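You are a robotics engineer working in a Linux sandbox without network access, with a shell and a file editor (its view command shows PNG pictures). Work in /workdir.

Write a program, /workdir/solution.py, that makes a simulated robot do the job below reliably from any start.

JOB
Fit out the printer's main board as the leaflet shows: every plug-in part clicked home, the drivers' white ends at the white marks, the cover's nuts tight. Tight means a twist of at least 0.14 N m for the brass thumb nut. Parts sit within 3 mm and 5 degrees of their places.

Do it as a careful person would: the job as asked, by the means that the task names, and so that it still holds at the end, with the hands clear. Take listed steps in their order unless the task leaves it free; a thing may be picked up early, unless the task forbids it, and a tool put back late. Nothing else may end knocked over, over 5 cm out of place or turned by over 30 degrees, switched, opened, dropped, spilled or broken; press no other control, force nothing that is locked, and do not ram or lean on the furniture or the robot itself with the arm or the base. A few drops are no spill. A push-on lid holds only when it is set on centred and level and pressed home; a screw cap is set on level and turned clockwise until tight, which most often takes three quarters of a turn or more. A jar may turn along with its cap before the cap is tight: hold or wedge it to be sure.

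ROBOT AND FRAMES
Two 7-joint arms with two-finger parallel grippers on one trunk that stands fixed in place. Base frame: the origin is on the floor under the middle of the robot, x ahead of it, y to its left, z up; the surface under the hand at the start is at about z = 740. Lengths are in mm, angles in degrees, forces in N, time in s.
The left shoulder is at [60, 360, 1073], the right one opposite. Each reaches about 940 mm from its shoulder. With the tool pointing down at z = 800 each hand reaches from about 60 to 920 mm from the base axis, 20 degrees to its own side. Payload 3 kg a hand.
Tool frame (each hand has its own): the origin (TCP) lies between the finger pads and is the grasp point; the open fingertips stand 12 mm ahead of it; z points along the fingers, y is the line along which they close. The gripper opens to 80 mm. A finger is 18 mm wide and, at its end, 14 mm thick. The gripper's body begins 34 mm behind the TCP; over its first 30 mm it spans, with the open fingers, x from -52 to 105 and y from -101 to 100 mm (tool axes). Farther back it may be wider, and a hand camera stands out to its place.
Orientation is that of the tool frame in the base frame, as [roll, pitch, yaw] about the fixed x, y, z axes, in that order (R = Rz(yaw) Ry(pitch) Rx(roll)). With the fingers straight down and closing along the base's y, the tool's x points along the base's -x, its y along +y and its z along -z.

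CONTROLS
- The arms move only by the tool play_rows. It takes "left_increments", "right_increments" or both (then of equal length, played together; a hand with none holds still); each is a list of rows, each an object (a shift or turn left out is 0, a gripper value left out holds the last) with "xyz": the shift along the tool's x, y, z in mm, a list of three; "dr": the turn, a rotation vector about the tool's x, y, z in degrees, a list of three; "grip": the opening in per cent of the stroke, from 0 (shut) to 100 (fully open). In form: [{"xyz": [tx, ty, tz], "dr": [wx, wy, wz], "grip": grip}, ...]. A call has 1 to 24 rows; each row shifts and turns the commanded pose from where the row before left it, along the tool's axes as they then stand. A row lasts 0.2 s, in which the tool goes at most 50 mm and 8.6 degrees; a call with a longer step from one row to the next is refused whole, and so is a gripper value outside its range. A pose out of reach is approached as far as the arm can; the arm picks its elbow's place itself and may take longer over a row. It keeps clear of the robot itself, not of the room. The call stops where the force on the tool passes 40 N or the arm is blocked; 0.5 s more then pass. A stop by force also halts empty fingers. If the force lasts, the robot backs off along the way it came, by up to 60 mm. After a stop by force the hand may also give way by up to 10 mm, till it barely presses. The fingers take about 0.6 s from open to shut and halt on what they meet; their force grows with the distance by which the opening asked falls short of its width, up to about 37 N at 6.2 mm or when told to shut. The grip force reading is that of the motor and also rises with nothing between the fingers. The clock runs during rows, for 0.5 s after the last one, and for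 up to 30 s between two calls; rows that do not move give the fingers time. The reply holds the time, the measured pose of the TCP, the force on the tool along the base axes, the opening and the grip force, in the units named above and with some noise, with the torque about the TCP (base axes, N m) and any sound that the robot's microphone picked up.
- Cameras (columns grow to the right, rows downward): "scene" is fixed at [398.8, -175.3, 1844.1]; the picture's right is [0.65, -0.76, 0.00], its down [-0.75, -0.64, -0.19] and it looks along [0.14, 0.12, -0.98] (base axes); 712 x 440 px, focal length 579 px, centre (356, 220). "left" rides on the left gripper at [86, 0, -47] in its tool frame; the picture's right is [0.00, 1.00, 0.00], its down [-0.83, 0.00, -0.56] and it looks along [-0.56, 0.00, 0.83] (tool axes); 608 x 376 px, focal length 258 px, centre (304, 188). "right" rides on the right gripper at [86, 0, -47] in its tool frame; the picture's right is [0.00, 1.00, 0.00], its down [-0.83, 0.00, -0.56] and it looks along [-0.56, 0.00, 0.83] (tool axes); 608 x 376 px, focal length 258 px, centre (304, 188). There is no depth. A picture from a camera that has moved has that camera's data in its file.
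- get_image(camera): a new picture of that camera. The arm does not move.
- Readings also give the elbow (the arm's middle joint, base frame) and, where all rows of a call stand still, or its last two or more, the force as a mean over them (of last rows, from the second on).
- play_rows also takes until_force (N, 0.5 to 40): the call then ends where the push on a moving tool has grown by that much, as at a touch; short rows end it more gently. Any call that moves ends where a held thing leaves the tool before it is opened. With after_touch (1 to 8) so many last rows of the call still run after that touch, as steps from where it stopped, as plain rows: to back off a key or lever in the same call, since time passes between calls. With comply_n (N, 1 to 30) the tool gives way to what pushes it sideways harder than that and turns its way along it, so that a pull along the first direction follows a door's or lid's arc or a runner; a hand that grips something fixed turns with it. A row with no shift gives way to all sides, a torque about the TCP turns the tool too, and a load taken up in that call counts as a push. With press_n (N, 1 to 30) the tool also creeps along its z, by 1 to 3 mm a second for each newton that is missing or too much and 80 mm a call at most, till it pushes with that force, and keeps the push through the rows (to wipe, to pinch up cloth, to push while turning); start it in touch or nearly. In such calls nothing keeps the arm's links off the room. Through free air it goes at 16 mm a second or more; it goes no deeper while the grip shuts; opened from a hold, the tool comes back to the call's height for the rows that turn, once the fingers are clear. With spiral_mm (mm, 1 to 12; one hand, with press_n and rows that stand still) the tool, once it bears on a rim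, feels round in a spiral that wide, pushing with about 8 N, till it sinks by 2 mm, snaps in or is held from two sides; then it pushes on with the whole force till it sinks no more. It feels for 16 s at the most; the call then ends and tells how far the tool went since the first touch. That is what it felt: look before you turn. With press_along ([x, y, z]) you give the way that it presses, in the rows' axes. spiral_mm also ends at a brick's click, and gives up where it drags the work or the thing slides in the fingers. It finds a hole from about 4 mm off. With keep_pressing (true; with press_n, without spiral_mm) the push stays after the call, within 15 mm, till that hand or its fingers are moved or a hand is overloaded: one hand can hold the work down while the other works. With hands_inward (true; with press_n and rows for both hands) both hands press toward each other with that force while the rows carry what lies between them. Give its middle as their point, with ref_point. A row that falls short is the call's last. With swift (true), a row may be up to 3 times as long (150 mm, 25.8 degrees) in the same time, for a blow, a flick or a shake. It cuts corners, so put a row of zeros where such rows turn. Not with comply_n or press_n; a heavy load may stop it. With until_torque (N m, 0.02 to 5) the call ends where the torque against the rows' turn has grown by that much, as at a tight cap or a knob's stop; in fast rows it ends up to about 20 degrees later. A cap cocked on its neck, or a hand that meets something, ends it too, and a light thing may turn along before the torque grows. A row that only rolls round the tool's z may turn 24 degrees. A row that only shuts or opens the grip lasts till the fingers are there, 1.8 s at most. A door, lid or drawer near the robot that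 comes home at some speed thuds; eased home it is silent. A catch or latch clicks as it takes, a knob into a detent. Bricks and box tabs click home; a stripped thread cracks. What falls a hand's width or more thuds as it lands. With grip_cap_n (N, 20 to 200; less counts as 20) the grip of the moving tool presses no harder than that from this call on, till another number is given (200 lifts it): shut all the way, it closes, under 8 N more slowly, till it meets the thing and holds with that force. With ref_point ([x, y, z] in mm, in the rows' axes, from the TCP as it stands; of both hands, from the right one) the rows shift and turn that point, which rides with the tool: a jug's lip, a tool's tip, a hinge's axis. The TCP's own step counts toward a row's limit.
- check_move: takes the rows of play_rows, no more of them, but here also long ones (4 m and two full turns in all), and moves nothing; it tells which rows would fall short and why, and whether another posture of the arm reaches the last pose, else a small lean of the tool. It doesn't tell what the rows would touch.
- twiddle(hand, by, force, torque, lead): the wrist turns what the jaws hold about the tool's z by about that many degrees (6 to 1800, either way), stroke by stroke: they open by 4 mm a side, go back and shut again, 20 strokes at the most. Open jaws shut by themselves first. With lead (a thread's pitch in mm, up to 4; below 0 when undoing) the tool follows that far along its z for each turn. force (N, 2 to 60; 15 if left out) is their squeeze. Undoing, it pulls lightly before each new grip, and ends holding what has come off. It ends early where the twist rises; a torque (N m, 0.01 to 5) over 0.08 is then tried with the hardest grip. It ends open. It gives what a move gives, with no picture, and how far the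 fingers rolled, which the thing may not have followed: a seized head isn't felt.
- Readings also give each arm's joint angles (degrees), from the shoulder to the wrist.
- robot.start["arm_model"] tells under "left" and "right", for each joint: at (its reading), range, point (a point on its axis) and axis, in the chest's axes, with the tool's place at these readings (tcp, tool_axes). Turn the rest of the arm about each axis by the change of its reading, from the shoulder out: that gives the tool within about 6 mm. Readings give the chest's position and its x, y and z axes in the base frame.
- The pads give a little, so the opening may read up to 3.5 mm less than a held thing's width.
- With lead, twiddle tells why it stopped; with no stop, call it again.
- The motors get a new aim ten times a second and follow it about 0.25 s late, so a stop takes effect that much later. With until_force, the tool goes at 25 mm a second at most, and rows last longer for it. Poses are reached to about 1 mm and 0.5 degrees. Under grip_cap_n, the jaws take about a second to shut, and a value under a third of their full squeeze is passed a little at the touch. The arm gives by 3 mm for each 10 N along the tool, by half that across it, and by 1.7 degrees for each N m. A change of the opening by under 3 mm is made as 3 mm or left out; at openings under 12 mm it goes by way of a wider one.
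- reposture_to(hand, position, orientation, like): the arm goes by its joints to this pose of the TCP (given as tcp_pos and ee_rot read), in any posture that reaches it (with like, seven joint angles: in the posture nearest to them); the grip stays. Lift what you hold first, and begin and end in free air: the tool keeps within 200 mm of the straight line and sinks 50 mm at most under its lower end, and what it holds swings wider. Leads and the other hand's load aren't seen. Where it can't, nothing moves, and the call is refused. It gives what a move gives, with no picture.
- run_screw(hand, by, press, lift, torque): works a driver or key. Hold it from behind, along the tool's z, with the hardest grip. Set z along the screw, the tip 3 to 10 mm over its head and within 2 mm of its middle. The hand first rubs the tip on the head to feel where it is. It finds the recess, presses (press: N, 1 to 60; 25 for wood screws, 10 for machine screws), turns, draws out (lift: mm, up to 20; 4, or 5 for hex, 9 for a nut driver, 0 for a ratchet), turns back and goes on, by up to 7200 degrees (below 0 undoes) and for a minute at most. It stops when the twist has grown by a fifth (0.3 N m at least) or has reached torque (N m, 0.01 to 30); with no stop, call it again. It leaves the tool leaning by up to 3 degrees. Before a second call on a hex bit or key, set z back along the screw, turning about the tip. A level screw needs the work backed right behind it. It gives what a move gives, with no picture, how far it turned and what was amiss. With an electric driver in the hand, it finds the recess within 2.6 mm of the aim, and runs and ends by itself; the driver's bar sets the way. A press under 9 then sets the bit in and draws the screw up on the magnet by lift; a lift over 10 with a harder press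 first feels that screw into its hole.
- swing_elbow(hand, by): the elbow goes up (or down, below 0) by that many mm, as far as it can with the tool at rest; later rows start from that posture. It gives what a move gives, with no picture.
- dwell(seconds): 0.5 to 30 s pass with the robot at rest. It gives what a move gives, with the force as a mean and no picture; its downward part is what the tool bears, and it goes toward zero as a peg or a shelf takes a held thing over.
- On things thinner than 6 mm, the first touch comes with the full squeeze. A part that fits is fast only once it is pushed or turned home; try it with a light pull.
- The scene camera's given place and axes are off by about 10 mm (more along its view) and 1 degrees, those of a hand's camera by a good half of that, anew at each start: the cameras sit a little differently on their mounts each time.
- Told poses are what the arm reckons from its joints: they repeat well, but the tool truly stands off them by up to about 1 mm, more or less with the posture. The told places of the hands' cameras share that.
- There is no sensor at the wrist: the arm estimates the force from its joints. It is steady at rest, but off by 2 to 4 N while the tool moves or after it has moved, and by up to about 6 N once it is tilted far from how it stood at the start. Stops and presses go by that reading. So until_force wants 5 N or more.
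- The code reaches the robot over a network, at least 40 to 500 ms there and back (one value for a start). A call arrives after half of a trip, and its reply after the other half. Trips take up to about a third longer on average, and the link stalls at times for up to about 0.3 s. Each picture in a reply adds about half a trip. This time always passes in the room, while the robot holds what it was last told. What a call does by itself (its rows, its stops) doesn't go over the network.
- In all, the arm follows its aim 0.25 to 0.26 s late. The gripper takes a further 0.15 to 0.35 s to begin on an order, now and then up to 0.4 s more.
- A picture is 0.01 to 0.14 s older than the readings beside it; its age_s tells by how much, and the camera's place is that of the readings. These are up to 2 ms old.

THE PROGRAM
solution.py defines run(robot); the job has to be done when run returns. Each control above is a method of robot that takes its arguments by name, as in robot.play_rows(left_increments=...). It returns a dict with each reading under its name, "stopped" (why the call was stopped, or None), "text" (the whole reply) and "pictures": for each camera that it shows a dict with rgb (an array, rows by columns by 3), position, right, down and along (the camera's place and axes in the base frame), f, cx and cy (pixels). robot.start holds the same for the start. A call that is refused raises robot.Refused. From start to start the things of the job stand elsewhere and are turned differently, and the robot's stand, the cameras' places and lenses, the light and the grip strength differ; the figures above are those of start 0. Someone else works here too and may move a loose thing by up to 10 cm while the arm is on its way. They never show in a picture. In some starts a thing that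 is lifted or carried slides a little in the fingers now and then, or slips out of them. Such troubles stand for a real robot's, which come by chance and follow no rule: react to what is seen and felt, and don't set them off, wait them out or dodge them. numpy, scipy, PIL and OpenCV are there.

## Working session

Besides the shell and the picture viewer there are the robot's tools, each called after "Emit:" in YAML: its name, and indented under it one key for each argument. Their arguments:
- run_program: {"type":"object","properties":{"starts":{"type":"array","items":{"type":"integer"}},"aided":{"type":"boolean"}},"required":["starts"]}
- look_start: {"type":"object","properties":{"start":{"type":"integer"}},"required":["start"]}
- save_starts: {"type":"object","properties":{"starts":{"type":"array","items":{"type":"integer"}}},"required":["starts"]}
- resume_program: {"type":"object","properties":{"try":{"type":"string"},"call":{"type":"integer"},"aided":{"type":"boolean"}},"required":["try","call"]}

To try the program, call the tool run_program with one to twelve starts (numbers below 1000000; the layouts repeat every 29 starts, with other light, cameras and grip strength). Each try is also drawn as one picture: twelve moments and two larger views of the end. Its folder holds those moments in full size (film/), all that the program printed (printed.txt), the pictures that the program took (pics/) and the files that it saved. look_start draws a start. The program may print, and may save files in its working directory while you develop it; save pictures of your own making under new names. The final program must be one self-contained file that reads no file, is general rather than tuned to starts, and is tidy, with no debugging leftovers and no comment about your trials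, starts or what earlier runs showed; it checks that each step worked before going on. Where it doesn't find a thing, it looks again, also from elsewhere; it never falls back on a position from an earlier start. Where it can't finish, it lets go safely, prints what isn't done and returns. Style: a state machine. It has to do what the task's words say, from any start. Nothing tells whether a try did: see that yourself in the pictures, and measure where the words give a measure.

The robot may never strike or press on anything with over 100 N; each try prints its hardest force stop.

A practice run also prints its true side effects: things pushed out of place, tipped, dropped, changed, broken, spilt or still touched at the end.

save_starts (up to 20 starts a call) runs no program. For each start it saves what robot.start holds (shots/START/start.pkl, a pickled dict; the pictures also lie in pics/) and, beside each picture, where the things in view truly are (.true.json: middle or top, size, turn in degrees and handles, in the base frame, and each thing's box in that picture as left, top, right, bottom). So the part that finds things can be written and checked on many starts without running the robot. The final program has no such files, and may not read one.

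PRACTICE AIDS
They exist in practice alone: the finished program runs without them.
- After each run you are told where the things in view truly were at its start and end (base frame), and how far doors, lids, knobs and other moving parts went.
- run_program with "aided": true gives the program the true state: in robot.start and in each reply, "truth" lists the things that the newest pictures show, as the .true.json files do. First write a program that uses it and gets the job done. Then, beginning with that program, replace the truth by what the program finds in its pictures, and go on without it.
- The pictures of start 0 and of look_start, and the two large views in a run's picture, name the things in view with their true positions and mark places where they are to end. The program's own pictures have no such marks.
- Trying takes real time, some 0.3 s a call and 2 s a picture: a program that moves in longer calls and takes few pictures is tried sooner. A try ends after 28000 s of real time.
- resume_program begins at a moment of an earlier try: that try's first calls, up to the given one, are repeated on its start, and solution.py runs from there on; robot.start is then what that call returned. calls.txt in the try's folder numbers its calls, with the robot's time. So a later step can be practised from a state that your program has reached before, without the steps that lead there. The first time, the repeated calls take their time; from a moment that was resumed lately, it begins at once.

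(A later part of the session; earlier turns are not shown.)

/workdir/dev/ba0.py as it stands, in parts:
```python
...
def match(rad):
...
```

```bash
cd /workdir; python - <<'E'
import glob,re
for f in sorted(glob.glob('runs/0[34]*/trace.txt')+glob.glob('runs/05*/trace.txt')):
    L=[l.rstrip() for l in open(f)]
    st=[l for l in L if re.match(r'\s*\d+ t',l)]
    for i,l in enumerate(st):
        if 'choose>PICK' in l and 'ASIDE' in l:
            nxt=st[i+1:i+3]
            print(f.split('/')[1], l.split('choose>PICK')[1], '|', ' | '.join(re.sub(r'^\s*\d+ t\s*\d+ c\s*[\d.]+ ','',n)[:60] for n in nxt))
E
```

```text
030_start17  sleeve [675. -94. 764.] ASIDE o5 p-0 | r   5 pick>SEARCH gap 2.5 held [20.5  0.   6.5] p-91.4 s1.00 | r   5 search>LOOK
030_start17  sleeve [676. -94. 764.] ASIDE o8 p-0 | r   4 pick>SEARCH gap 0.0 held [  0.2 -19.9   7.1] p127.4 s1 | r   4 search>LOOK
030_start17  sleeve [676. -94. 766.] ASIDE o8 p-0 | r   5 pick>SET_DOWN gap 11.5 held [19.5 -0.  10.8] p-76.6 s1 | r  12 set_down>CHOOSE
031_start20  driver [514.  63. 755.] ASIDE o12 p-0 | l  11 pick>SET_DOWN gap 14.3 held [-1.8 -0.  20.3] p0.0 s1.0 | l  11 set_down>CHOOSE
031_start20  blue fuse [794.  54. 742.] ASIDE o3 p40 | l  42 pick>SET_DOWN gap 18.8 held [ -6.5 -10.   12.6] p98.4  | l -60 set_down>CHOOSE
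031_start20  terminal block [740. -31. 756.] ASIDE o12 p27 | r -18 pick>SET_DOWN gap 15.0 held [-4.1 -0.  25.6] p27.0 s1. | r -22 set_down>CHOOSE
031_start20  terminal block [806. -35. 756.] ASIDE o12 p-14 | r -28 pick>SET_DOWN gap 15.1 held [ 4.9  0.  23.4] p-14.5 s1 | r -33 set_down>CHOOSE
031_start20  sleeve [ 583. -145.  746.] ASIDE o12 p-27 | r  47 pick>SET_DOWN gap 11.6 held [19.8 -0.   1. ] p-116.9 s | r  47 set_down>CHOOSE
031_start20  sleeve [892. 267. 760.] ASIDE o12 p-27 | l -17 pick>SET_DOWN gap 12.0 held [15.5 -0.  34.7] p-27.1 s1 | l  26 set_down>CHOOSE
031_start21  driver [617.  44. 755.] ASIDE o12 p14 | l   5 pick>SET_DOWN gap 14.4 held [-4.1 -0.  21.6] p13.9 s1. | l  10 set_down>CHOOSE
031_start21  sleeve [824. 206. 760.] ASIDE o12 p-0 | l  -4 pick>SET_DOWN gap 12.0 held [ 0.1 -0.  34.7] p-0.0 s1. | l  -0 set_down>CHOOSE
031_start22  blue fuse [669.  88. 746.] ASIDE o8 p-0 | l   5 pick>SET_DOWN gap 19.1 held [-10.7  10.    7.5] p-0.9  | l  12 set_down>CHOOSE
031_start22  red fuse [507. -48. 742.] ASIDE o12 p-0 | r -25 pick>SET_DOWN gap 18.6 held [-0.5 10.  11.1] p-68.2 s1 | r -24 set_down>CHOOSE
031_start22  sleeve [912. 194. 760.] ASIDE o12 p27 | l  25 pick>SET_DOWN gap 12.0 held [-14.2   0.   35.8] p26.9  | l  18 set_down>CHOOSE
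031_start23  driver [438. 210. 753.] ASIDE o12 p-0 | l  19 pick>SET_DOWN gap 19.6 held [ 0.7 -0.  19.8] p-0.1 s1. | l  22 set_down>CHOOSE
031_start23  driver [487. 112. 753.] ASIDE o12 p-0 | l  15 pick>SET_DOWN gap 14.2 held [ 0.1  0.  20.1] p-0.1 s1. | l  17 set_down>CHOOSE
031_start23  red fuse [610.  92. 743.] ASIDE o8 p-0 | l  22 pick>LOOK | l  24 look>CHOOSE red fuse [607.  105.5 741.9] y-97 t90 s0.9
031_start23  red fuse [605.  92. 742.] ASIDE o8 p27 | l  11 pick>LOOK | l   0 look>CHOOSE red fuse [607.4 105.8 740.6] y-97 t90 s0.8
031_start23  red fuse [606.  93. 741.] ASIDE o5 p-27 | l  49 pick>LOOK | l  27 look>CHOOSE red fuse [607.2 105.  740.6] y-97 t90 s0.6
031_start23  red fuse [606.  92. 741.] ASIDE o8 p40 | l  25 pick>LOOK | l  14 look>CHOOSE red fuse [617.   85.8 740.6] y179 t90 s0.8
031_start23  red fuse [604.  86. 741.] ASIDE o3 p-14 | l  38 pick>LOOK | l  43 look>CHOOSE red fuse [616.7  85.4 740.6] y179 t90 s0.8
031_start23  red fuse [603.  86. 741.] ASIDE o3 p14 | l  13 pick>LOOK | l   7 look>CHOOSE red fuse [616.1  85.4 741.8] y179 t90 s0.6
031_start23  red fuse [603.  86. 742.] ASIDE o5 p-0 | l  31 pick>LOOK | l  23 look>CHOOSE red fuse [616.8  84.9 741.6] y179 t90 s0.8
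031_start23  red fuse [603.  85. 742.] ASIDE o5 p-14 | l  39 pick>LOOK | l  37 look>CHOOSE red fuse [617.   84.3 740.6] y178 t90 s0.8
031_start23  red fuse [604.  85. 741.] ASIDE o3 p27 | l  23 pick>LOOK | l  12 look>CHOOSE red fuse [616.9  85.3 740.6] y179 t90 s0.6
031_start23  red fuse [604.  86. 741.] ASIDE o3 p-27 | l  51 pick>LOOK | l  35 look>CHOOSE red fuse [616.8  84.7 740.6] y179 t90 s0.6
031_start23  red fuse [603.  85. 741.] ASIDE o3 p14 | l  16 pick>LOOK | l  29 look>CHOOSE red fuse [616.7  84.8 740.6] y179 t90 s0.8
031_start23  red fuse [603.  85. 741.] ASIDE o3 p-27 | l  52 pick>LOOK | l  53 look>CHOOSE red fuse [616.6  84.4 741.7] y179 t90 s0.8
031_start23  red fuse [603.  85. 742.] ASIDE o5 p-0 | l  42 pick>LOOK | l  19 look>CHOOSE red fuse [616.3  84.7 741.7] y178 t90 s0.6
031_start23  red fuse [603.  85. 742.] ASIDE o5 p-0 | l  41 pick>LOOK | l  32 look>CHOOSE red fuse [616.8  84.6 740.6] y178 t90 s0.8
031_start23  red fuse [603.  85. 741.] ASIDE o3 p27 | l  31 pick>LOOK | l  47 look>CHOOSE red fuse [616.7  84.4 740.6] y179 t90 s0.8
031_start23  red fuse [603.  85. 741.] ASIDE o3 p-27 | l  52 pick>LOOK | l  14 look>CHOOSE red fuse [616.5  84.5 741.6] y179 t90 s0.6
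031_start23  red fuse [603.  85. 742.] ASIDE o5 p-14 | l  42 pick>LOOK | l  33 look>CHOOSE red fuse [616.4  84.9 740.6] y179 t90 s0.6
031_start23  red fuse [603.  85. 741.] ASIDE o3 p14 | l  14 pick>LOOK | l  26 look>CHOOSE red fuse [616.9  85.2 740.6] y179 t90 s0.8
031_start23  red fuse [604.  85. 741.] ASIDE o3 p27 | l  26 pick>LOOK | l  40 look>CHOOSE red fuse [616.   85.2 740.6] y179 t90 s0.8
031_start23  red fuse [603.  85. 741.] ASIDE o5 p-14 | l  40 pick>LOOK | l   5 look>CHOOSE red fuse [615.8  85.8 740.6] y179 t90 s0.6
031_start23  red fuse [602.  86. 741.] ASIDE o5 p40 | l  35 pick>LOOK | l  26 look>CHOOSE red fuse [616.4  85.8 740.6] y180 t90 s0.9
031_start23  red fuse [603.  86. 741.] ASIDE o5 p14 | l  15 pick>LOOK | l  39 look>CHOOSE red fuse [614.9  85.4 740.6] y178 t90 s0.8
031_start23  red fuse [602.  86. 741.] ASIDE o5 p14 | l  16 pick>LOOK | l  16 look>CHOOSE red fuse [614.6  85.6 740.6] y178 t90 s0.6
031_start23  red fuse [601.  86. 741.] ASIDE o8 p-14 | l  44 pick>LOOK | l  36 look>CHOOSE red fuse [614.8  85.4 740.6] y179 t90 s0.6
031_start23  red fuse [601.  86. 741.] ASIDE o3 p-27 | l  51 pick>LOOK | l  20 look>CHOOSE red fuse [616.1  85.  741.7] y180 t90 s0.7
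031_start23  red fuse [603.  85. 742.] ASIDE o3 p27 | l  25 pick>LOOK | l  40 look>CHOOSE red fuse [613.4  85.  740.6] y-179 t90 s0.
031_start23  red fuse [600.  85. 741.] ASIDE o3 p14 | l  13 pick>LOOK | l   8 look>CHOOSE red fuse [616.3  85.7 741.7] y-179 t90 s0.
031_start23  red fuse [603.  86. 742.] ASIDE o3 p-27 | l  52 pick>LOOK | l  32 look>CHOOSE red fuse [616.4  85.6 741.7] y-179 t90 s0.
031_start23  red fuse [603.  85. 742.] ASIDE o3 p14 | l  13 pick>LOOK | l  38 look>CHOOSE red fuse [616.7  86.  740.6] y180 t90 s0.9
031_start24  driver [502. 227. 754.] ASIDE o12 p-0 | l  14 pick>SET_DOWN gap 19.6 held [-0.1 -0.4 21. ] p-0.0 s1. | l  17 set_down>CHOOSE
031_start24  terminal block [780. -98. 756.] ASIDE o12 p-0 | r -22 pick>SET_DOWN gap 15.0 held [-0.4 -0.  20.9] p0.1 s1.0 | r -20 set_down>CHOOSE
031_start24  sleeve [597.  -6. 746.] ASIDE o12 p27 | r  13 pick>SET_DOWN gap 11.8 held [  4.5 -19.9  13.1] p153.1 | r  23 set_down>CHOOSE
031_start25  red fuse [748. -89. 742.] ASIDE o8 p-0 | r  12 pick>SET_DOWN gap 18.2 held [11.2  0.  10.6] p-90.0 s1 | r  14 set_down>CHOOSE
031_start25  sleeve [695.  47. 745.] ASIDE o12 p27 | l   6 pick>SET_DOWN gap 11.3 held [15.1  0.  19. ] p-63.0 s1 | l  20 set_down>CHOOSE
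031_start25  nut [520. -14. 749.] ASIDE o12 p-14 | r  -1 pick>SEARCH gap 7.7 held [ 2.9  0.  16.7] p-14.1 s1.00 | r  -1 search>LOOK
031_start25  nut [532. -32. 749.] ASIDE o3 p40 | r  13 pick>SET_DOWN gap 17.8 held [-2.5  0.   8.7] p129.9 s1 | r  15 set_down>CHOOSE
031_start26  sleeve [801. -72. 759.] ASIDE o12 p-14 | r   9 pick>SET_DOWN gap 11.8 held [ 7.8  0.  37. ] p-13.9 s1 | r  -2 set_down>CHOOSE
031_start27  driver [588. -17. 754.] ASIDE o12 p-0 | l  26 pick>SET_DOWN gap 14.4 held [ 0.  -0.  19.8] p0.2 s1.0 | l  30 set_down>CHOOSE
031_start27  blue fuse [822.  75. 742.] ASIDE o12 p-14 | l  17 pick>SET_DOWN gap 17.9 held [-7.1  0.  15.3] p76.1 s1. | l  17 set_down>CHOOSE
031_start27  nut [ 758. -122.  749.] ASIDE o5 p-0 | r   5 pick>SET_DOWN gap 18.2 held [ 2.   0.  20.2] p-0.2 s1. | r   7 set_down>CHOOSE
031_start28  driver [613. 318. 754.] ASIDE o12 p-0 | l  13 pick>SET_DOWN gap 14.3 held [ 0.4  0.  20.9] p0.2 s1.0 | l  20 set_down>CHOOSE
031_start28  driver [561. -31. 755.] ASIDE o12 p-0 | r   2 pick>SET_DOWN gap 14.3 held [ 0.3 -0.  20.6] p-0.3 s1. | r   1 set_down>CHOOSE
031_start28  terminal block [ 781. -128.  756.] ASIDE o12 p-0 | r -15 pick>SET_DOWN gap 14.7 held [ 0.2  0.  30.3] p0.1 s1.0 | r -13 set_down>CHOOSE
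031_start28  nut [643.  19. 749.] ASIDE o12 p-14 | l  13 pick>SET_DOWN gap 18.4 held [ 3.  -0.  16.5] p-14.1 s1 | l   5 set_down>CHOOSE
031_start29  driver [483. -19. 754.] ASIDE o12 p-0 | r   9 pick>SET_DOWN gap 14.3 held [ 0.5 -0.  20.5] p-0.1 s1. | r   3 set_down>CHOOSE
031_start29  driver [644.  84. 755.] ASIDE o12 p-0 | l  19 pick>SET_DOWN gap 19.5 held [ 0.  -0.4 19.9] p0.1 s1.0 | l  18 set_down>CHOOSE
031_start29  blue fuse [786. -91. 741.] ASIDE o12 p-0 | r   1 pick>LOOK | r   5 look>CHOOSE
031_start29  blue fuse [ 770. -175.  741.] ASIDE o12 p14 | r   3 pick>SET_DOWN gap 18.6 held [-1.3 10.  12.4] p126.0 s1 | r  11 set_down>CHOOSE
031_start29  terminal block [ 561. -252.  755.] ASIDE o12 p-14 | r  -1 pick>SET_DOWN gap 15.3 held [ 4.3 -0.  23.1] p-13.7 s1 | r   8 set_down>CHOOSE
031_start29  sleeve [815.  14. 760.] ASIDE o12 p-14 | l   4 pick>SET_DOWN gap 11.8 held [ 8.3  0.  35.9] p-14.0 s1 | l  -1 set_down>CHOOSE
031_start29  nut [585.  12. 750.] ASIDE o12 p-14 | l   6 pick>SET_DOWN gap 18.3 held [ 2.6  0.  17.7] p-14.0 s1 | l   0 set_down>CHOOSE
031_start30  driver [ 599. -155.  767.] ASIDE o8 p14 | r  13 pick>SET_DOWN gap 21.4 held [ -5.6 -10.6  10.4] p10.3  | r  21 set_down>CHOOSE
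031_start30  driver [390.  95. 755.] ASIDE o12 p-0 | l  11 pick>SET_DOWN gap 14.3 held [ 0.5 -0.  20.4] p-0.1 s1. | l   7 set_down>CHOOSE
031_start30  terminal block [ 527. -167.  755.] ASIDE o12 p14 | r -20 pick>SET_DOWN gap 15.1 held [-4.   0.  23.4] p14.1 s1. | r -12 set_down>CHOOSE
031_start30  terminal block [ 605. -230.  756.] ASIDE o5 p27 | r   8 pick>SET_DOWN gap 12.1 held [-7.1  0.  23.4] p26.9 s1. | r  11 set_down>CHOOSE
031_start30  sleeve [846. 213. 759.] ASIDE o12 p-14 | l  24 pick>SET_DOWN gap 11.9 held [ 7.6  0.  36.6] p-13.9 s1 | l  30 set_down>CHOOSE
031_start31  driver [580. 167. 754.] ASIDE o12 p-0 | l  16 pick>SET_DOWN gap 19.5 held [ 0.4 -0.4 20.1] p0.0 s1.0 | l  19 set_down>CHOOSE
031_start31  driver [514. -11. 755.] ASIDE o12 p-0 | r  20 pick>SET_DOWN gap 19.5 held [ 2.2  0.4 20.8] p0.1 s1.0 | r  18 set_down>CHOOSE
031_start31  blue fuse [569.   1. 742.] ASIDE o12 p-0 | l  -2 pick>SET_DOWN gap 18.6 held [  4.1 -10.   10.9] p-28.6 | l   3 set_down>CHOOSE
031_start31  red fuse [757.  84. 747.] ASIDE o5 p-14 | l  -7 pick>SET_DOWN gap 18.6 held [  6.1 -13.4  12.5] p129.0 | l  -1 set_down>CHOOSE
033_start23  red fuse [589. 110. 741.] ASIDE o8 p-0 c8 | l  31 pick>SET_DOWN gap 18.6 held [-6.1 10.  11.2] p-19.8 s1 | l  35 set_down>CHOOSE
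038_start32  driver [636. 182. 755.] ASIDE o12 p-0 c2 | l  11 pick>SET_DOWN gap 14.3 held [-0.3  0.  20.7] p0.3 s1.0 | l  11 set_down>CHOOSE
038_start32  driver [584.  59. 755.] ASIDE o12 p-0 c6 | l  21 pick>SET_DOWN gap 14.3 held [11.3 -0.  20.7] p0.1 s1.0 | l  25 set_down>CHOOSE
038_start32  terminal block [ 547. -230.  756.] ASIDE o12 p-14 c3 | r  24 pick>SET_DOWN gap 15.1 held [ 4.7 -0.  21.8] p-14.2 s1 | r  17 set_down>CHOOSE
038_start32  nut [679. -14. 750.] ASIDE o12 p40 c6 | l   8 pick>SET_DOWN gap 18.5 held [-7.8 -0.  17.4] p39.8 s1. | l  11 set_down>CHOOSE
038_start33  driver [510. 267. 754.] ASIDE o12 p-0 c2 | l   3 pick>SET_DOWN gap 14.3 held [ 0.4  0.  20.2] p0.0 s1.0 | l   7 set_down>CHOOSE
038_start33  driver [537. 120. 754.] ASIDE o12 p-0 c2 | l   2 pick>SET_DOWN gap 14.3 held [ 0.5  0.  20.8] p-0.2 s1. | l   3 set_down>CHOOSE
038_start33  blue fuse [884. 339. 741.] ASIDE o12 p-14 c15 | l   6 pick>SET_DOWN gap 18.6 held [ 3.4 10.  12.3] p70.8 s1. | l  -5 set_down>CHOOSE
038_start33  red fuse [790.  -3. 742.] ASIDE o8 p-14 c10 | r  -5 pick>SET_DOWN gap 18.6 held [ 2.1 13.4 13.5] p-156.5 s | r   4 set_down>CHOOSE
038_start33  terminal block [581.  14. 755.] ASIDE o8 p-0 c4 | l  -5 pick>SET_DOWN gap 15.1 held [ 0.4  0.  22.3] p0.1 s1.0 | l   0 set_down>CHOOSE
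038_start35  driver [ 508. -223.  755.] ASIDE o12 p-0 c2 | r   3 pick>SET_DOWN gap 14.4 held [-0.2  0.  20.7] p-0.0 s1. | r   7 set_down>CHOOSE
038_start35  terminal block [ 549. -258.  756.] ASIDE o8 p-14 c6 | r   1 pick>SET_DOWN gap 15.1 held [ 1.7 -0.  23.2] p-14.2 s1 | r   4 set_down>CHOOSE
038_start35  sleeve [769.  85. 765.] ASIDE o12 p-0 c3 | l  30 pick>SET_DOWN gap 11.8 held [-0.1  0.  35.4] p0.1 s1.0 | l  37 set_down>CHOOSE
038_start35  sleeve [905.  98. 759.] ASIDE o12 p-40 c8 | l   1 pick>SET_DOWN gap 11.8 held [22.2 -0.  34. ] p-40.0 s1 | l  58 set_down>CHOOSE
038_start38  driver [510. 177. 755.] ASIDE o12 p-0 c2 | l  39 pick>SET_DOWN gap 14.3 held [-0.3  0.  20.3] p-0.1 s1. | l  53 set_down>SEARCH
038_start38  driver [526.  16. 755.] ASIDE o12 p-0 c2 | l  42 pick>SET_DOWN gap 14.3 held [-0.4  0.  20.7] p0.1 s1.0 | l  56 set_down>SEARCH
038_start38  driver [482. 108. 755.] ASIDE o12 p-0 c3 | l  -2 pick>SET_DOWN gap 19.4 held [ 5.9  0.4 21.4] p0.1 s1.0 | l   5 set_down>CHOOSE
038_start38  terminal block [ 749. -112.  756.] ASIDE o12 p-0 c3 | r   4 pick>LOOK | r -22 look>CHOOSE
038_start38  terminal block [ 813. -159.  756.] ASIDE o12 p40 c6 | r -22 pick>SET_DOWN gap 15.1 held [-12.7  -0.   20.3] p39.8  | r -35 set_down>CHOOSE
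038_start38  nut [488.  50. 749.] ASIDE o12 p-0 c2 | l   9 pick>SET_DOWN gap 15.7 held [ 0.3 -8.1  5.3] p-37.7 s1 | l  12 set_down>CHOOSE
038_start40  driver [621. 195. 754.] ASIDE o12 p-0 c2 | l  -7 pick>SET_DOWN gap 14.3 held [ 0.1 -0.  20.3] p-0.1 s1. | l   1 set_down>CHOOSE
038_start40  driver [715. 248. 754.] ASIDE o12 p-0 c2 | l  36 pick>SET_DOWN gap 14.3 held [-0.6  0.  20.6] p0.1 s1.0 | l  40 set_down>CHOOSE
038_start40  red fuse [776. -99. 742.] ASIDE o3 p-0 c9 | r  -2 pick>SET_DOWN gap 18.1 held [-10.   -0.   10.8] p90.1  | r  -2 set_down>CHOOSE
038_start40  sleeve [864. 152. 759.] ASIDE o12 p-14 c4 | l  -6 pick>SET_DOWN gap 11.9 held [ 7.8  0.  36.1] p-14.0 s1 | l -11 set_down>CHOOSE
038_start43  sleeve [849. 266. 759.] ASIDE o12 p-14 c4 | l  21 pick>SET_DOWN gap 11.7 held [ 8.  0. 37.] p-13.9 s1.00 | l  26 set_down>CHOOSE
038_start44  sleeve [781.  -2. 760.] ASIDE o12 p14 c4 | r  16 pick>SET_DOWN gap 11.9 held [-6.9 -0.  36.3] p13.9 s1. | r  18 set_down>CHOOSE
038_start44  blue fuse [791. -41. 742.] ASIDE o8 p14 c10 | r  15 pick>SET_DOWN gap 18.5 held [-1.7 13.4 13.1] p-159.1 s | r  17 set_down>CHOOSE
038_start44  red fuse [781.  43. 742.] ASIDE o12 p-0 c6 | l  15 pick>SEARCH gap 9.2 held [ -7.5 -10.   10.6] p-89.9 s1 | l  15 search>LOOK
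038_start44  terminal block [ 848. -169.  756.] ASIDE o12 p-14 c11 | r -19 pick>SET_DOWN gap 18.4 held [ 4.5  0.  22.9] p-13.8 s1 | r -23 set_down>CHOOSE
038_start45  driver [482. 108. 754.] ASIDE o12 p-0 c2 | l  38 pick>SET_DOWN gap 14.4 held [ 0.   0.  20.4] p-0.1 s1. | l  41 set_down>CHOOSE
038_start45  blue fuse [ 858. -275.  742.] ASIDE o8 p-14 c19 | r  -4 pick>SET_DOWN gap 18.4 held [  4.6 -13.3  12.7] p83.1  | r -11 set_down>CHOOSE
038_start46  nut [729. 153. 750.] ASIDE o12 p-0 c2 | l   5 pick>SET_DOWN gap 18.2 held [ 0.1  0.  15.4] p0.1 s1.0 | l   9 set_down>CHOOSE
038_start47  red fuse [ 706. -255.  742.] ASIDE o12 p-0 c4 | r  -8 pick>SET_DOWN gap 18.2 held [-14.   -0.   10.6] p90.0  | r  -3 set_down>CHOOSE
< truncated lines 110-275 >
....9  0.  23.6] p-14.0 s1 | r   5 set_down>CHOOSE
046_start151  sleeve [768.  84. 765.] ASIDE o12 p-0 c3 | l  17 pick>SET_DOWN gap 11.8 held [-0.4 -0.  35.9] p-0.1 s1. | l  21 set_down>CHOOSE
046_start151  sleeve [904.  97. 760.] ASIDE o12 p-40 c11 | l  15 pick>SET_DOWN gap 11.8 held [18.8  0.  36.8] p-39.9 s1 | l  58 set_down>CHOOSE
046_start154  driver [510. 177. 755.] ASIDE o12 p-0 c2 | l  39 pick>SET_DOWN gap 14.3 held [-0.2 -0.  20. ] p-0.2 s1. | l  45 set_down>CHOOSE
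046_start154  driver [526.  16. 755.] ASIDE o12 p-0 c2 | l  38 pick>SET_DOWN gap 14.3 held [-0.1  0.  20.4] p-0.1 s1. | l  45 set_down>CHOOSE
046_start154  terminal block [ 749. -112.  756.] ASIDE o12 p-0 c3 | r   6 pick>SET_DOWN gap 15.1 held [-0.1  0.  21.4] p0.0 s1.0 | r  11 set_down>CHOOSE
046_start156  driver [621. 196. 754.] ASIDE o12 p-0 c2 | l  -7 pick>SET_DOWN gap 14.3 held [-0.3  0.  20.3] p-0.1 s1. | l   1 set_down>CHOOSE
046_start156  driver [715. 248. 754.] ASIDE o12 p-0 c2 | l  36 pick>SET_DOWN gap 14.3 held [-0.4  0.  20.7] p0.1 s1.0 | l  40 set_down>CHOOSE
046_start156  red fuse [ 777. -100.  742.] ASIDE o5 p-0 c8 | r  -0 pick>SET_DOWN gap 18.2 held [-10.3   0.   10.3] p90.0  | r   1 set_down>CHOOSE
046_start156  sleeve [863. 153. 759.] ASIDE o12 p-14 c4 | l  -0 pick>SET_DOWN gap 12.0 held [ 8.3  0.  36.4] p-13.9 s1 | l  -6 set_down>CHOOSE
046_start159  blue fuse [785. 303. 748.] ASIDE o5 p-0 c12 | l   1 pick>SET_DOWN gap 18.7 held [ -0.  -13.3  11.8] p54.2  | l   6 set_down>CHOOSE
046_start159  sleeve [849. 266. 760.] ASIDE o12 p-14 c4 | l  18 pick>SET_DOWN gap 11.8 held [ 7.2 -0.  36.3] p-13.9 s1 | l  16 set_down>CHOOSE
046_start160  sleeve [780.  -2. 758.] ASIDE o12 p-14 c4 | l  14 pick>SET_DOWN gap 11.8 held [ 7.9 -0.  36.7] p-13.9 s1 | l   7 set_down>CHOOSE
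046_start160  blue fuse [791. -41. 742.] ASIDE o8 p14 c10 | r  17 pick>SET_DOWN gap 18.6 held [-2.4 13.4 13. ] p-163.5 s | r  22 set_down>CHOOSE
046_start160  red fuse [780.  43. 740.] ASIDE o12 p-0 c7 | l  16 pick>SET_DOWN gap 18.6 held [ -7.9 -10.   10.6] p-129. | l  21 set_down>CHOOSE
046_start160  terminal block [ 849. -169.  756.] ASIDE o12 p-14 c11 | r -18 pick>SET_DOWN gap 18.2 held [ 4.1 -0.  23.1] p-14.0 s1 | r -23 set_down>CHOOSE
046_start160  sleeve [ 568. -116.  746.] ASIDE o12 p-0 c3 | r -29 pick>SET_DOWN gap 40.0 held [ -2.1 -19.9   7.1] p-90.1 | r -27 set_down>CHOOSE
046_start161  driver [482. 107. 754.] ASIDE o12 p-0 c2 | l  38 pick>SET_DOWN gap 14.4 held [-0.7  0.  21. ] p0.2 s1.0 | l  41 set_down>CHOOSE
046_start161  blue fuse [ 858. -274.  742.] ASIDE o12 p-14 c17 | r  -6 pick>SET_DOWN gap 18.5 held [  7.1 -10.   11.6] p-131. | r   6 set_down>CHOOSE
046_start162  nut [729. 152. 750.] ASIDE o12 p-0 c2 | l  32 pick>SET_DOWN gap 18.4 held [ 0.1 -0.  15.3] p-0.1 s1. | l  36 set_down>CHOOSE
047_start200  driver [484. -57. 747.] ASIDE o12 p-0 c2 | r   7 pick>SET_DOWN gap 21.6 held [  0.6 -10.6   5.9] p37.4  | r   7 set_down>CHOOSE
047_start200  blue fuse [550. -53. 742.] ASIDE o3 p-0 c11 | r -27 pick>LOOK | r -32 look>CHOOSE blue fuse [537.8 -46.5 742.1] y-31 t90 s0.
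047_start200  terminal block [542.  21. 747.] ASIDE o12 p-0 c2 | l   8 pick>SET_DOWN gap 22.5 held [ 0.3 11.2  5.3] p-90.2 s1 | l   9 set_down>CHOOSE
047_start200  sleeve [801. -72. 760.] ASIDE o12 p-14 c4 | r  -2 pick>SET_DOWN gap 11.9 held [ 7.7 -0.  35.8] p-14.0 s1 | r  -9 set_down>CHOOSE
047_start200  sleeve [ 668. -140.  746.] ASIDE o3 p-14 c11 | r  27 pick>SET_DOWN gap 39.8 held [  1.3 -19.9  12.1] p44.5  | r  22 set_down>CHOOSE
047_start200  nut [663.  -7. 809.] ASIDE o8 p-0 c6 | r  38 pick>SET_DOWN gap 18.2 held [-10.1   0.    5.5] p90.1  | r  31 set_down>CHOOSE
047_start201  driver [588. -17. 754.] ASIDE o12 p-0 c2 | l  26 pick>SET_DOWN gap 14.3 held [ 0.4  0.  20.2] p-0.1 s1. | l  28 set_down>CHOOSE
047_start201  relay [ 570. -228.  764.] ASIDE o8 p-0 c10 | r  18 pick>SET_DOWN gap 25.2 held [  0.6 -12.6  14.2] p-123. | r  22 set_down>CHOOSE
047_start201  relay [ 618. -247.  766.] ASIDE o12 p-0 c8 | r -16 pick>SET_DOWN gap 26.0 held [-1.  12.6 14.8] p-176.9 s | r -10 set_down>CHOOSE
047_start201  relay [498. -78. 748.] ASIDE o12 p-0 c2 | r -25 pick>SET_DOWN gap 25.5 held [ 0.1 12.6  4.9] p-5.9 s1. | r -23 set_down>CHOOSE
047_start201  blue fuse [823.  75. 742.] ASIDE o12 p-14 c15 | l  10 pick>SET_DOWN gap 21.0 held [-10.2   0.   15.6] p76.1  | l  17 set_down>CHOOSE
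047_start201  terminal block [ 603. -118.  773.] ASIDE o3 p-0 c7 | r -11 pick>INSERT gap 11.8 held [ 0.2  0.  21.3] p0.1 s1.00  | r -10 insert>AIM off [-0.9  0.  29.4]
047_start201  sleeve [668. -53. 746.] ASIDE o5 p27 c8 | r -30 pick>SET_DOWN gap 11.5 held [15.  -0.  19.2] p-63.0 s1 | r -31 set_down>CHOOSE
047_start201  nut [ 661. -239.  809.] ASIDE o8 p-0 c6 | r   5 pick>SEARCH gap 14.6 held [-8.  0.  5.] p90.3 s1.00 f0 | r   5 search>LOOK
047_start201  nut [ 758. -121.  750.] ASIDE o5 p-0 c9 | r   6 pick>SET_DOWN gap 18.2 held [ 2.2  0.  19.3] p-0.2 s1. | r  11 set_down>CHOOSE
047_start202  driver [613. 317. 754.] ASIDE o12 p-0 c2 | l  12 pick>SET_DOWN gap 14.3 held [-0.3  0.  20.8] p-0.0 s1. | l  19 set_down>CHOOSE
047_start202  driver [560. -31. 755.] ASIDE o12 p-0 c2 | r   3 pick>SET_DOWN gap 14.3 held [-0.4 -0.  19.8] p-0.0 s1. | r   2 set_down>CHOOSE
047_start202  relay [ 652. -171.  780.] ASIDE o12 p-0 c2 | r  34 pick>SET_DOWN gap 16.6 held [-3.2  0.  21.4] p16.4 s1. | r  23 set_down>CHOOSE
047_start202  terminal block [677. -99. 762.] ASIDE o8 p-0 c16 | r -22 pick>SET_DOWN gap 25.9 held [ -0.5 -11.3  10. ] p-103. | r -20 set_down>CHOOSE
047_start202  terminal block [ 781. -128.  756.] ASIDE o12 p-0 c9 | r  16 pick>SET_DOWN gap 14.7 held [ 0.2 -0.  31.1] p0.0 s1.0 | r  25 set_down>CHOOSE
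047_start202  sleeve [737.  18. 745.] ASIDE o12 p-0 c3 | l -25 pick>SET_DOWN gap 39.9 held [ -1.7 -19.9   7. ] p-162. | l -27 set_down>CHOOSE
047_start202  sleeve [ 738. -251.  746.] ASIDE o12 p-14 c7 | r  32 pick>SET_DOWN gap 39.9 held [ 6.8 19.9  7.8] p-81.4 s1 | r  32 set_down>CHOOSE
047_start202  cover [ 680. -119.  809.] ASIDE o12 p-0 c2 | r -26 pick>INSERT gap 39.8 held [ 0.3  0.  19. ] p-0.0 s1.00 | r -26 insert>CHECK off [-0.1  0.1 -0.1]
047_start202  nut [642.  18. 749.] ASIDE o12 p-14 c3 | l  21 pick>SET_DOWN gap 18.5 held [ 2.2  0.  16.8] p-14.0 s1 | l  16 set_down>CHOOSE
047_start202  nut [804.   8. 745.] ASIDE o12 p14 c4 | l  31 pick>SET_DOWN gap 18.5 held [ 1.6 -0.  -0.7] p-165.8 s | l  30 set_down>CHOOSE
047_start204  driver [ 652. -154.  769.] ASIDE o12 p-0 c6 | r  19 pick>SET_DOWN gap 19.8 held [10.8 -0.  11.3] p-86.1 s1 | r  21 set_down>CHOOSE
047_start204  driver [390.  95. 755.] ASIDE o12 p-0 c2 | l -23 pick>SET_DOWN gap 14.4 held [-0.2 -0.  19.8] p0.1 s1.0 | l -27 set_down>CHOOSE
047_start204  blue fuse [ 513. -184.  741.] ASIDE o12 p-0 c11 | r  12 pick>SET_DOWN gap 22.6 held [ 1.6 10.  11. ] p-58.7 s1 | r  15 set_down>CHOOSE
047_start204  blue fuse [ 602. -142.  775.] ASIDE o12 p-0 c3 | r -10 pick>SET_DOWN gap 18.4 held [ 1.9 -0.  23.8] p-10.1 s1 | r  -4 set_down>SEARCH
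047_start204  terminal block [ 604. -230.  755.] ASIDE o8 p-27 c8 | r  27 pick>SET_DOWN gap 11.8 held [ 4.1  0.  25.2] p-27.0 s1 | r  32 set_down>CHOOSE
047_start204  sleeve [846. 213. 759.] ASIDE o12 p-14 c4 | l  -8 pick>SET_DOWN gap 12.0 held [ 7.6  0.  36.3] p-14.2 s1 | l   4 set_down>CHOOSE
047_start207  driver [702.  84. 777.] ASIDE o12 p-0 c3 | l  28 pick>SET_DOWN gap 19.5 held [ 2.8 -0.  19.6] p-10.8 s1 | l  36 set_down>CHOOSE
047_start207  driver [696.  12. 773.] ASIDE o8 p-0 c6 | l  15 pick>SET_DOWN gap 20.0 held [-10.3   0.    7.3] p84.6  | l  17 set_down>CHOOSE
047_start207  driver [510. 266. 755.] ASIDE o12 p-0 c2 | l -29 pick>SET_DOWN gap 14.3 held [ 0.3 -0.  20. ] p-0.1 s1. | l -27 set_down>CHOOSE
047_start207  driver [537. 119. 755.] ASIDE o12 p-0 c2 | l   3 pick>SET_DOWN gap 14.3 held [ 0.3  0.  20.1] p-0.0 s1. | l   3 set_down>CHOOSE
047_start207  blue fuse [885. 338. 742.] ASIDE o12 p-14 c17 | l   6 pick>SET_DOWN gap 18.6 held [-0.8 10.  13. ] p72.7 s1. | l  -6 set_down>CHOOSE
047_start207  blue fuse [676.   3. 758.] ASIDE o5 p-0 c21 | r -25 pick>SET_DOWN gap 24.0 held [ -0.2 -10.   11.3] p94.4  | r -26 set_down>CHOOSE
047_start207  red fuse [788.  -3. 742.] ASIDE o12 p-14 c9 | r  23 pick>SET_DOWN gap 18.6 held [ 1.6 13.4 13.5] p-129.0 s | r  27 set_down>CHOOSE
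047_start207  red fuse [538.  27. 749.] ASIDE o12 p-0 c5 | l   7 pick>SET_DOWN gap 4.8 held [1.1 0.  5.3] p90.1 s1.00 f | l   8 set_down>CHOOSE
047_start207  red fuse [466. -19. 749.] ASIDE o12 p-0 c2 | r  37 pick>SET_DOWN gap 5.0 held [9.9 0.  5.7] p-89.8 s1.00  | r  38 set_down>CHOOSE
047_start207  red fuse [478. -19. 749.] ASIDE o12 p-0 c2 | r  34 pick>SET_DOWN gap 4.8 held [10.1  0.   5. ] p-90.1 s1. | r  34 set_down>CHOOSE
047_start207  red fuse [477. -19. 749.] ASIDE o12 p-0 c2 | r  34 pick>SET_DOWN gap 4.8 held [9.8 0.  5.4] p-89.9 s1.00  | r  34 set_down>CHOOSE
047_start207  red fuse [477. -20. 749.] ASIDE o12 p-0 c2 | r  36 pick>SET_DOWN gap 4.8 held [ 9.6 -0.   5.7] p-89.9 s1. | r  36 set_down>CHOOSE
047_start207  red fuse [476. -19. 749.] ASIDE o12 p-0 c2 | r  35 pick>SET_DOWN gap 5.0 held [ 9.3 -0.   6.2] p-89.9 s1. | r  36 set_down>CHOOSE
047_start207  red fuse [476. -19. 749.] ASIDE o12 p-0 c2 | r   6 pick>SET_DOWN gap 4.8 held [-9.3  0.   5.7] p89.8 s1.0 | r   6 set_down>CHOOSE
047_start207  red fuse [476. -19. 749.] ASIDE o12 p-0 c2 | r  34 pick>SET_DOWN gap 4.8 held [10.2  0.   5.5] p-89.6 s1. | r  34 set_down>CHOOSE
047_start207  red fuse [477. -19. 749.] ASIDE o12 p-0 c2 | r  34 pick>SET_DOWN gap 4.8 held [9.2 0.  5.6] p-90.0 s1.00  | r  34 set_down>CHOOSE
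047_start207  red fuse [476. -19. 749.] ASIDE o12 p-0 c2 | r   5 pick>SET_DOWN gap 4.8 held [-9.3  0.   5.5] p89.6 s1.0 | r   5 set_down>CHOOSE
047_start207  red fuse [475. -19. 749.] ASIDE o12 p-0 c2 | r  33 pick>SET_DOWN gap 4.8 held [9.4 0.  5.7] p-89.8 s1.00  | r  34 set_down>CHOOSE
047_start207  red fuse [476. -19. 749.] ASIDE o12 p-0 c2 | r   7 pick>SET_DOWN gap 4.8 held [-9.3 -0.   6. ] p89.7 s1.0 | r   7 set_down>CHOOSE
047_start207  red fuse [476. -19. 749.] ASIDE o12 p-0 c2 | r  34 pick>SET_DOWN gap 4.8 held [9.5 0.  6. ] p-89.9 s1.00  | r  34 set_down>CHOOSE
047_start207  red fuse [477. -20. 749.] ASIDE o12 p-0 c2 | r   4 pick>SET_DOWN gap 4.8 held [-10.8   0.    6.1] p89.8 s | r   4 set_down>CHOOSE
047_start208  driver [624. -11. 762.] ASIDE o3 p40 c12 | l  10 pick>SET_DOWN gap 19.8 held [12.4 -0.   3.1] p-140.1 s | l  11 set_down>CHOOSE
047_start208  driver [697. -79. 770.] ASIDE o3 p-0 c8 | l  35 pick>SET_DOWN gap 19.8 held [10.9 -0.   4.2] p-94.6 s1 | l  41 set_down>CHOOSE
047_start208  driver [551. -85. 749.] ASIDE o12 p-0 c4 | r   5 pick>SET_DOWN gap 14.8 held [-9.8  0.   5.3] p90.3 s1. | r   7 set_down>CHOOSE
047_start208  relay [ 572. -109.  756.] ASIDE o12 p-0 c2 | r   8 pick>SET_DOWN gap 16.6 held [ 0.1  0.  22.8] p-0.0 s1. | r  10 set_down>CHOOSE
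047_start208  relay [ 653. -145.  766.] ASIDE o12 p-0 c9 | r  42 pick>SET_DOWN gap 27.4 held [ -0.4 -12.6  14.8] p-179. | r  41 set_down>CHOOSE
047_start208  relay [ 654. -116.  779.] ASIDE o12 p-0 c4 | r -24 pick>SET_DOWN gap 16.6 held [ 1.5  0.  21.6] p-7.8 s1. | r -20 set_down>CHOOSE
047_start208  red fuse [781.  43. 742.] ASIDE o8 p-0 c7 | l   8 pick>SET_DOWN gap 18.7 held [-1.9 10.  10.7] p-21.4 s1 | l  10 set_down>CHOOSE
047_start208  red fuse [650. -79. 767.] ASIDE o3 p14 c11 | r -33 pick>SET_DOWN gap 18.7 held [ -5.  -10.   10.7] p11.3  | r -27 set_down>CHOOSE
047_start208  terminal block [ 847. -130.  755.] ASIDE o12 p27 c5 | r  11 pick>SET_DOWN gap 11.9 held [-9.   0.  21.9] p27.2 s1. | r  14 set_down>CHOOSE
047_start208  terminal block [784. -70. 755.] ASIDE o12 p14 c4 | r  13 pick>SET_DOWN gap 15.1 held [-4.1 -0.  23.5] p13.8 s1. | r  17 set_down>CHOOSE
047_start208  sleeve [864. 264. 759.] ASIDE o12 p-14 c4 | l   6 pick>SET_DOWN gap 11.9 held [ 7.9  0.  36.7] p-14.0 s1 | l  -2 set_down>CHOOSE
047_start208  cover [ 668. -147.  816.] ASIDE o12 p-0 c2 | r  32 pick>SET_DOWN gap 40.0 held [-1.7 -0.  18.5] p7.0 s1.0 | r  29 set_down>CHOOSE
047_start208  nut [752.  56. 749.] ASIDE o12 p14 c4 | l  -4 pick>SET_DOWN gap 18.4 held [-8.3 -0.   5.3] p103.9 s1 | l   3 set_down>CHOOSE
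047_start208  nut [745.  70. 749.] ASIDE o3 p-0 c9 | l  -2 pick>SET_DOWN gap 15.8 held [ 0.4  8.1 10.3] p-89.9 s1 | l   0 set_down>CHOOSE
047_start212  driver [510. 177. 754.] ASIDE o12 p-0 c2 | l  31 pick>SET_DOWN gap 14.2 held [-0.3  0.  20.6] p0.1 s1.0 | l  40 set_down>CHOOSE
047_start212  driver [526.  16. 754.] ASIDE o12 p-0 c2 | l  38 pick>SET_DOWN gap 14.2 held [-0.1 -0.  20.2] p0.1 s1.0 | l  45 set_down>CHOOSE
047_start212  driver [ 533. -119.  749.] ASIDE o3 p-14 c11 | r   2 pick>SET_DOWN gap 13.6 held [-20.2  -0.   12.6] p76.1  | r  -7 set_down>CHOOSE
047_start212  red fuse [ 333. -254.  742.] ASIDE o12 p-0 c3 | l  40 pick>SET_DOWN gap 18.6 held [ 0.4 10.  10.4] p-47.4 s1 | l  42 set_down>CHOOSE
047_start212  terminal block [ 748. -112.  755.] ASIDE o12 p-0 c3 | r  30 pick>SET_DOWN gap 14.8 held [-0.1 -0.  22.1] p0.1 s1.0 | r  38 set_down>CHOOSE
047_start212  terminal block [596. 119. 747.] ASIDE o8 p-0 c5 | l  -2 pick>SET_DOWN gap 22.4 held [-0.5 11.2  5.5] p147.1 s1 | l   2 set_down>CHOOSE
047_start212  terminal block [602.  32. 773.] ASIDE o5 p-0 c7 | l  -8 pick>INSERT gap 13.6 held [-0.2 -0.  21.3] p0.1 s1.00  | l  -6 insert>CHECK off [-0.  -0.8 -0.2]
047_start212  sleeve [626. -38. 774.] ASIDE o8 p27 c10 | r  21 pick>SET_DOWN gap 11.6 held [-16.5   0.   -2.8] p141.0 | r  43 set_down>CHOOSE
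047_start212  cover [628. -26. 820.] ASIDE o12 p-0 c2 | r  20 pick>SET_DOWN gap 39.8 held [ 0.  -0.  19.1] p-0.2 s1. | r  22 set_down>CHOOSE
047_start212  cover [629. -20. 809.] ASIDE o12 p-0 c2 | r  20 pick>INSERT gap 39.6 held [ 0.3 -0.  19.4] p-0.1 s1.00 | r  20 insert>CHECK off [-0.2 -0.2 -0.1]
047_start219  driver [482. 107. 755.] ASIDE o12 p-0 c2 | l  38 pick>SET_DOWN gap 14.4 held [-1.   0.  21.2] p0.1 s1.0 | l  41 set_down>CHOOSE
047_start219  driver [632. -59. 747.] ASIDE o12 p14 c7 | r  17 pick>SET_DOWN gap 19.8 held [-12.5   0.    9.1] p104.2 | r  22 set_down>CHOOSE
047_start219  driver [ 592. -152.  750.] ASIDE o3 p14 c9 | r -24 pick>SET_DOWN gap 14.8 held [ 5.6 -0.  10.8] p-76.0 s1 | r -19 set_down>CHOOSE
047_start219  relay [ 661. -215.  777.] ASIDE o12 p-0 c4 | r  11 pick>SET_DOWN gap 16.6 held [ 9.5 -0.  15.6] p-52.0 s1 | r  17 set_down>CHOOSE
047_start219  blue fuse [ 858. -273.  742.] ASIDE o12 p-14 c18 | r  -0 pick>SET_DOWN gap 18.6 held [  6.8 -13.3  12.1] p79.0  | r  10 set_down>CHOOSE
047_start219  blue fuse [ 652. -192.  778.] ASIDE o12 p-0 c3 | r  25 pick>LOOK | r  22 look>CHOOSE
047_start219  blue fuse [ 652. -196.  773.] ASIDE o12 p-0 c4 | r  22 pick>SET_DOWN gap 18.4 held [-1.6  0.  23.5] p9.1 s1.0 | r  22 set_down>CHOOSE
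047_start219  sleeve [589. -84. 746.] ASIDE o12 p27 c4 | r  11 pick>SET_DOWN gap 11.6 held [-19.9  -0.    0.4] p116.9 | r  17 set_down>CHOOSE
```

```bash
cd /workdir; cat > tmp/slipstat.py <<'E'
import glob,re,pickle,numpy as np,sys
from multiprocessing import Pool
def one(d):
    sol=open(d+'/solution.py').read()
    inj='_DROP' in sol
    out=[];notes=[];last=None
    with open(d+'/log.pkl','rb') as f:
        while True:
            try: e=pickle.load(f)
            except Exception: break
            if e['call']=='note' and 'state' in e:
                notes.append((e['state'],e.get('arm'),e.get('load'),e.get('part'),last))
            elif e['call'] not in('note','check_move'):
                last={k:v for k,v in e['reply'].items() if k.endswith(('tcp_pos','finger_gap'))}
    for i,(s,arm,load,part,r) in enumerate(notes):
        if i and notes[i-1][0]=='pick' and load:
            ask=np.degrees(np.arccos(np.clip(abs(load[1][1,:3]).max(),0,1)))
            axis=int(abs(load[1][1,:3]).argmax())
            j=i
            while j<len(notes) and notes[j][0] in('set_down','aim','hand_over'): j+=1
            lost=j<len(notes) and notes[j][0]=='search'
            dist=None
            if lost:
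                p0=np.array(notes[j][4][notes[j][1]+'_tcp_pos'])
                for k in range(j+1,len(notes)):
                    if notes[k][0]=='pick' and notes[k][3]:
                        dist=(notes[k][3][0],round(float(np.linalg.norm((notes[k][3][1][:3,3]-p0)[:2]))),round(p0[2]));break
            out.append((d,inj,load[0],s,round(ask),axis,lost,dist,notes[j-1][0]))
    return out
ds=[p[:-8] for p in sorted(glob.glob('runs/*/log.pkl')) if int(p[5:8])>=31]
with Pool(4) as P: R=sum(P.map(one,ds),[])
pickle.dump(R,open('tmp/slipstat.pkl','wb'))
N=[r for r in R if not r[1]]
print('natural picks',len(N),'lost',sum(r[6] for r in N))
for r in N:
    if r[6]: print(r[0][5:],r[2:])
import collections
c=collections.Counter((('fuse' if 'fuse' in r[2] else 'other'),r[3],r[5] if 'fuse' in r[2] else -1,r[6]) for r in N)
for k in sorted(c): print(k,c[k])
E
time python tmp/slipstat.py
```

```text
natural picks 1142 lost 35
031_start20 ('driver', 'aim', 0, 1, True, ('driver', 62, 858), 'aim')
031_start21 ('terminal block', 'aim', 0, 1, True, ('terminal block', 1, 802), 'aim')
031_start25 ('nut', 'search', 15, 1, True, ('nut', 12, 801), 'pick')
031_start30 ('driver', 'aim', 0, 1, True, ('driver', 23, 858), 'aim')
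031_start30 ('sleeve', 'aim', 0, 1, True, ('sleeve', 174, 874), 'aim')
031_start31 ('driver', 'search', 0, 1, True, ('driver', 2, 807), 'pick')
038_start35 ('nut', 'search', 0, 1, True, ('nut', 99, 801), 'pick')
038_start38 ('driver', 'set_down', 0, 0, True, ('driver', 75, 856), 'set_down')
038_start38 ('driver', 'set_down', 0, 0, True, ('driver', 24, 857), 'set_down')
038_start38 ('nut', 'aim', 0, 1, True, ('nut', 366, 849), 'aim')
038_start44 ('red fuse', 'search', 0, 2, True, ('red fuse', 12, 797), 'pick')
038_start52 ('red fuse', 'hand_over', 0, 1, True, ('red fuse', 76, 851), 'hand_over')
038_start52 ('terminal block', 'set_down', 0, 0, True, ('terminal block', 47, 863), 'set_down')
038_start52 ('sleeve', 'aim', 0, 1, True, ('sleeve', 65, 872), 'aim')
038_start52 ('sleeve', 'aim', 0, 1, True, ('sleeve', 101, 873), 'aim')
038_start52 ('sleeve', 'hand_over', 2, 1, True, ('sleeve', 49, 888), 'aim')
045_start121 ('driver', 'aim', 0, 1, True, ('driver', 155, 857), 'aim')
045_start121 ('terminal block', 'set_down', 0, 1, True, ('terminal block', 84, 860), 'set_down')
045_start121 ('sleeve', 'aim', 0, 1, True, ('sleeve', 65, 870), 'aim')
045_start121 ('sleeve', 'set_down', 0, 1, True, ('sleeve', 111, 875), 'set_down')
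045_start123 ('driver', 'aim', 0, 1, True, ('driver', 32, 820), 'aim')
045_start124 ('blue fuse', 'hand_over', 0, 1, True, ('blue fuse', 194, 907), 'hand_over')
045_start128 ('driver', 'set_down', 0, 0, True, ('driver', 64, 854), 'set_down')
045_start128 ('nut', 'aim', 0, 1, True, ('nut', 12, 852), 'aim')
045_start129 ('driver', 'aim', 0, 1, True, ('driver', 29, 857), 'aim')
045_start142 ('driver', 'aim', 0, 1, True, ('driver', 29, 857), 'aim')
045_start142 ('red fuse', 'hand_over', 0, 1, True, ('red fuse', 66, 876), 'hand_over')
045_start142 ('sleeve', 'search', 0, 1, True, ('sleeve', 49, 823), 'pick')
045_start143 ('driver', 'aim', 0, 1, True, ('driver', 202, 833), 'aim')
046_start145 ('blue fuse', 'hand_over', 0, 1, True, ('blue fuse', 82, 806), 'aim')
046_start147 ('terminal block', 'aim', 0, 1, True, ('terminal block', 33, 859), 'aim')
046_start147 ('terminal block', 'aim', 0, 1, True, ('terminal block', 109, 858), 'aim')
046_start148 ('nut', 'aim', 0, 1, True, ('nut', 104, 848), 'aim')
046_start159 ('sleeve', 'aim', 0, 1, True, ('sleeve', 10, 872), 'aim')
046_start160 ('sleeve', 'aim', 0, 1, True, ('sleeve', 345, 872), 'aim')
('fuse', 'aim', 1, False) 1
('fuse', 'hand_over', 1, False) 103
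('fuse', 'hand_over', 1, True) 4
('fuse', 'search', 2, True) 1
('fuse', 'set_down', 0, False) 2
('fuse', 'set_down', 1, False) 9
('fuse', 'set_down', 2, False) 26
('other', 'aim', -1, False) 800
('other', 'aim', -1, True) 19
('other', 'hand_over', -1, False) 31
('other', 'hand_over', -1, True) 1
('other', 'insert', -1, False) 1
('other', 'search', -1, True) 4
('other', 'set_down', -1, False) 134
('other', 'set_down', -1, True) 6
real	0m3.960s
user	0m3.500s
sys	0m2.310s
```

```bash
cd /workdir; cmp solution.py tmp/final_054.py && echo same; cat dev/last.py; python dev/last.py 054
```

```text
same
"""last.py RUN: for each try, the late picture that shows most of the board's seats, and the very last one"""
import sys,glob,json,numpy as np,cv2,os
tiles=[]
for d in sorted(glob.glob(f'/workdir/runs/{sys.argv[1]}_start*')):
    fs=sorted(glob.glob(d+'/pics/*_[lr]*.png'),key=lambda p:int(os.path.basename(p).split('_')[0]))
    im=cv2.imread(fs[-1]); cv2.putText(im,d[-3:],(5,25),0,.9,(255,255,255),2); tiles.append(im)
while len(tiles)%3: tiles.append(0*tiles[0])
cv2.imwrite('/workdir/tmp/a.png',np.vstack([np.hstack(tiles[k:k+3]) for k in range(0,len(tiles),3)]))
```

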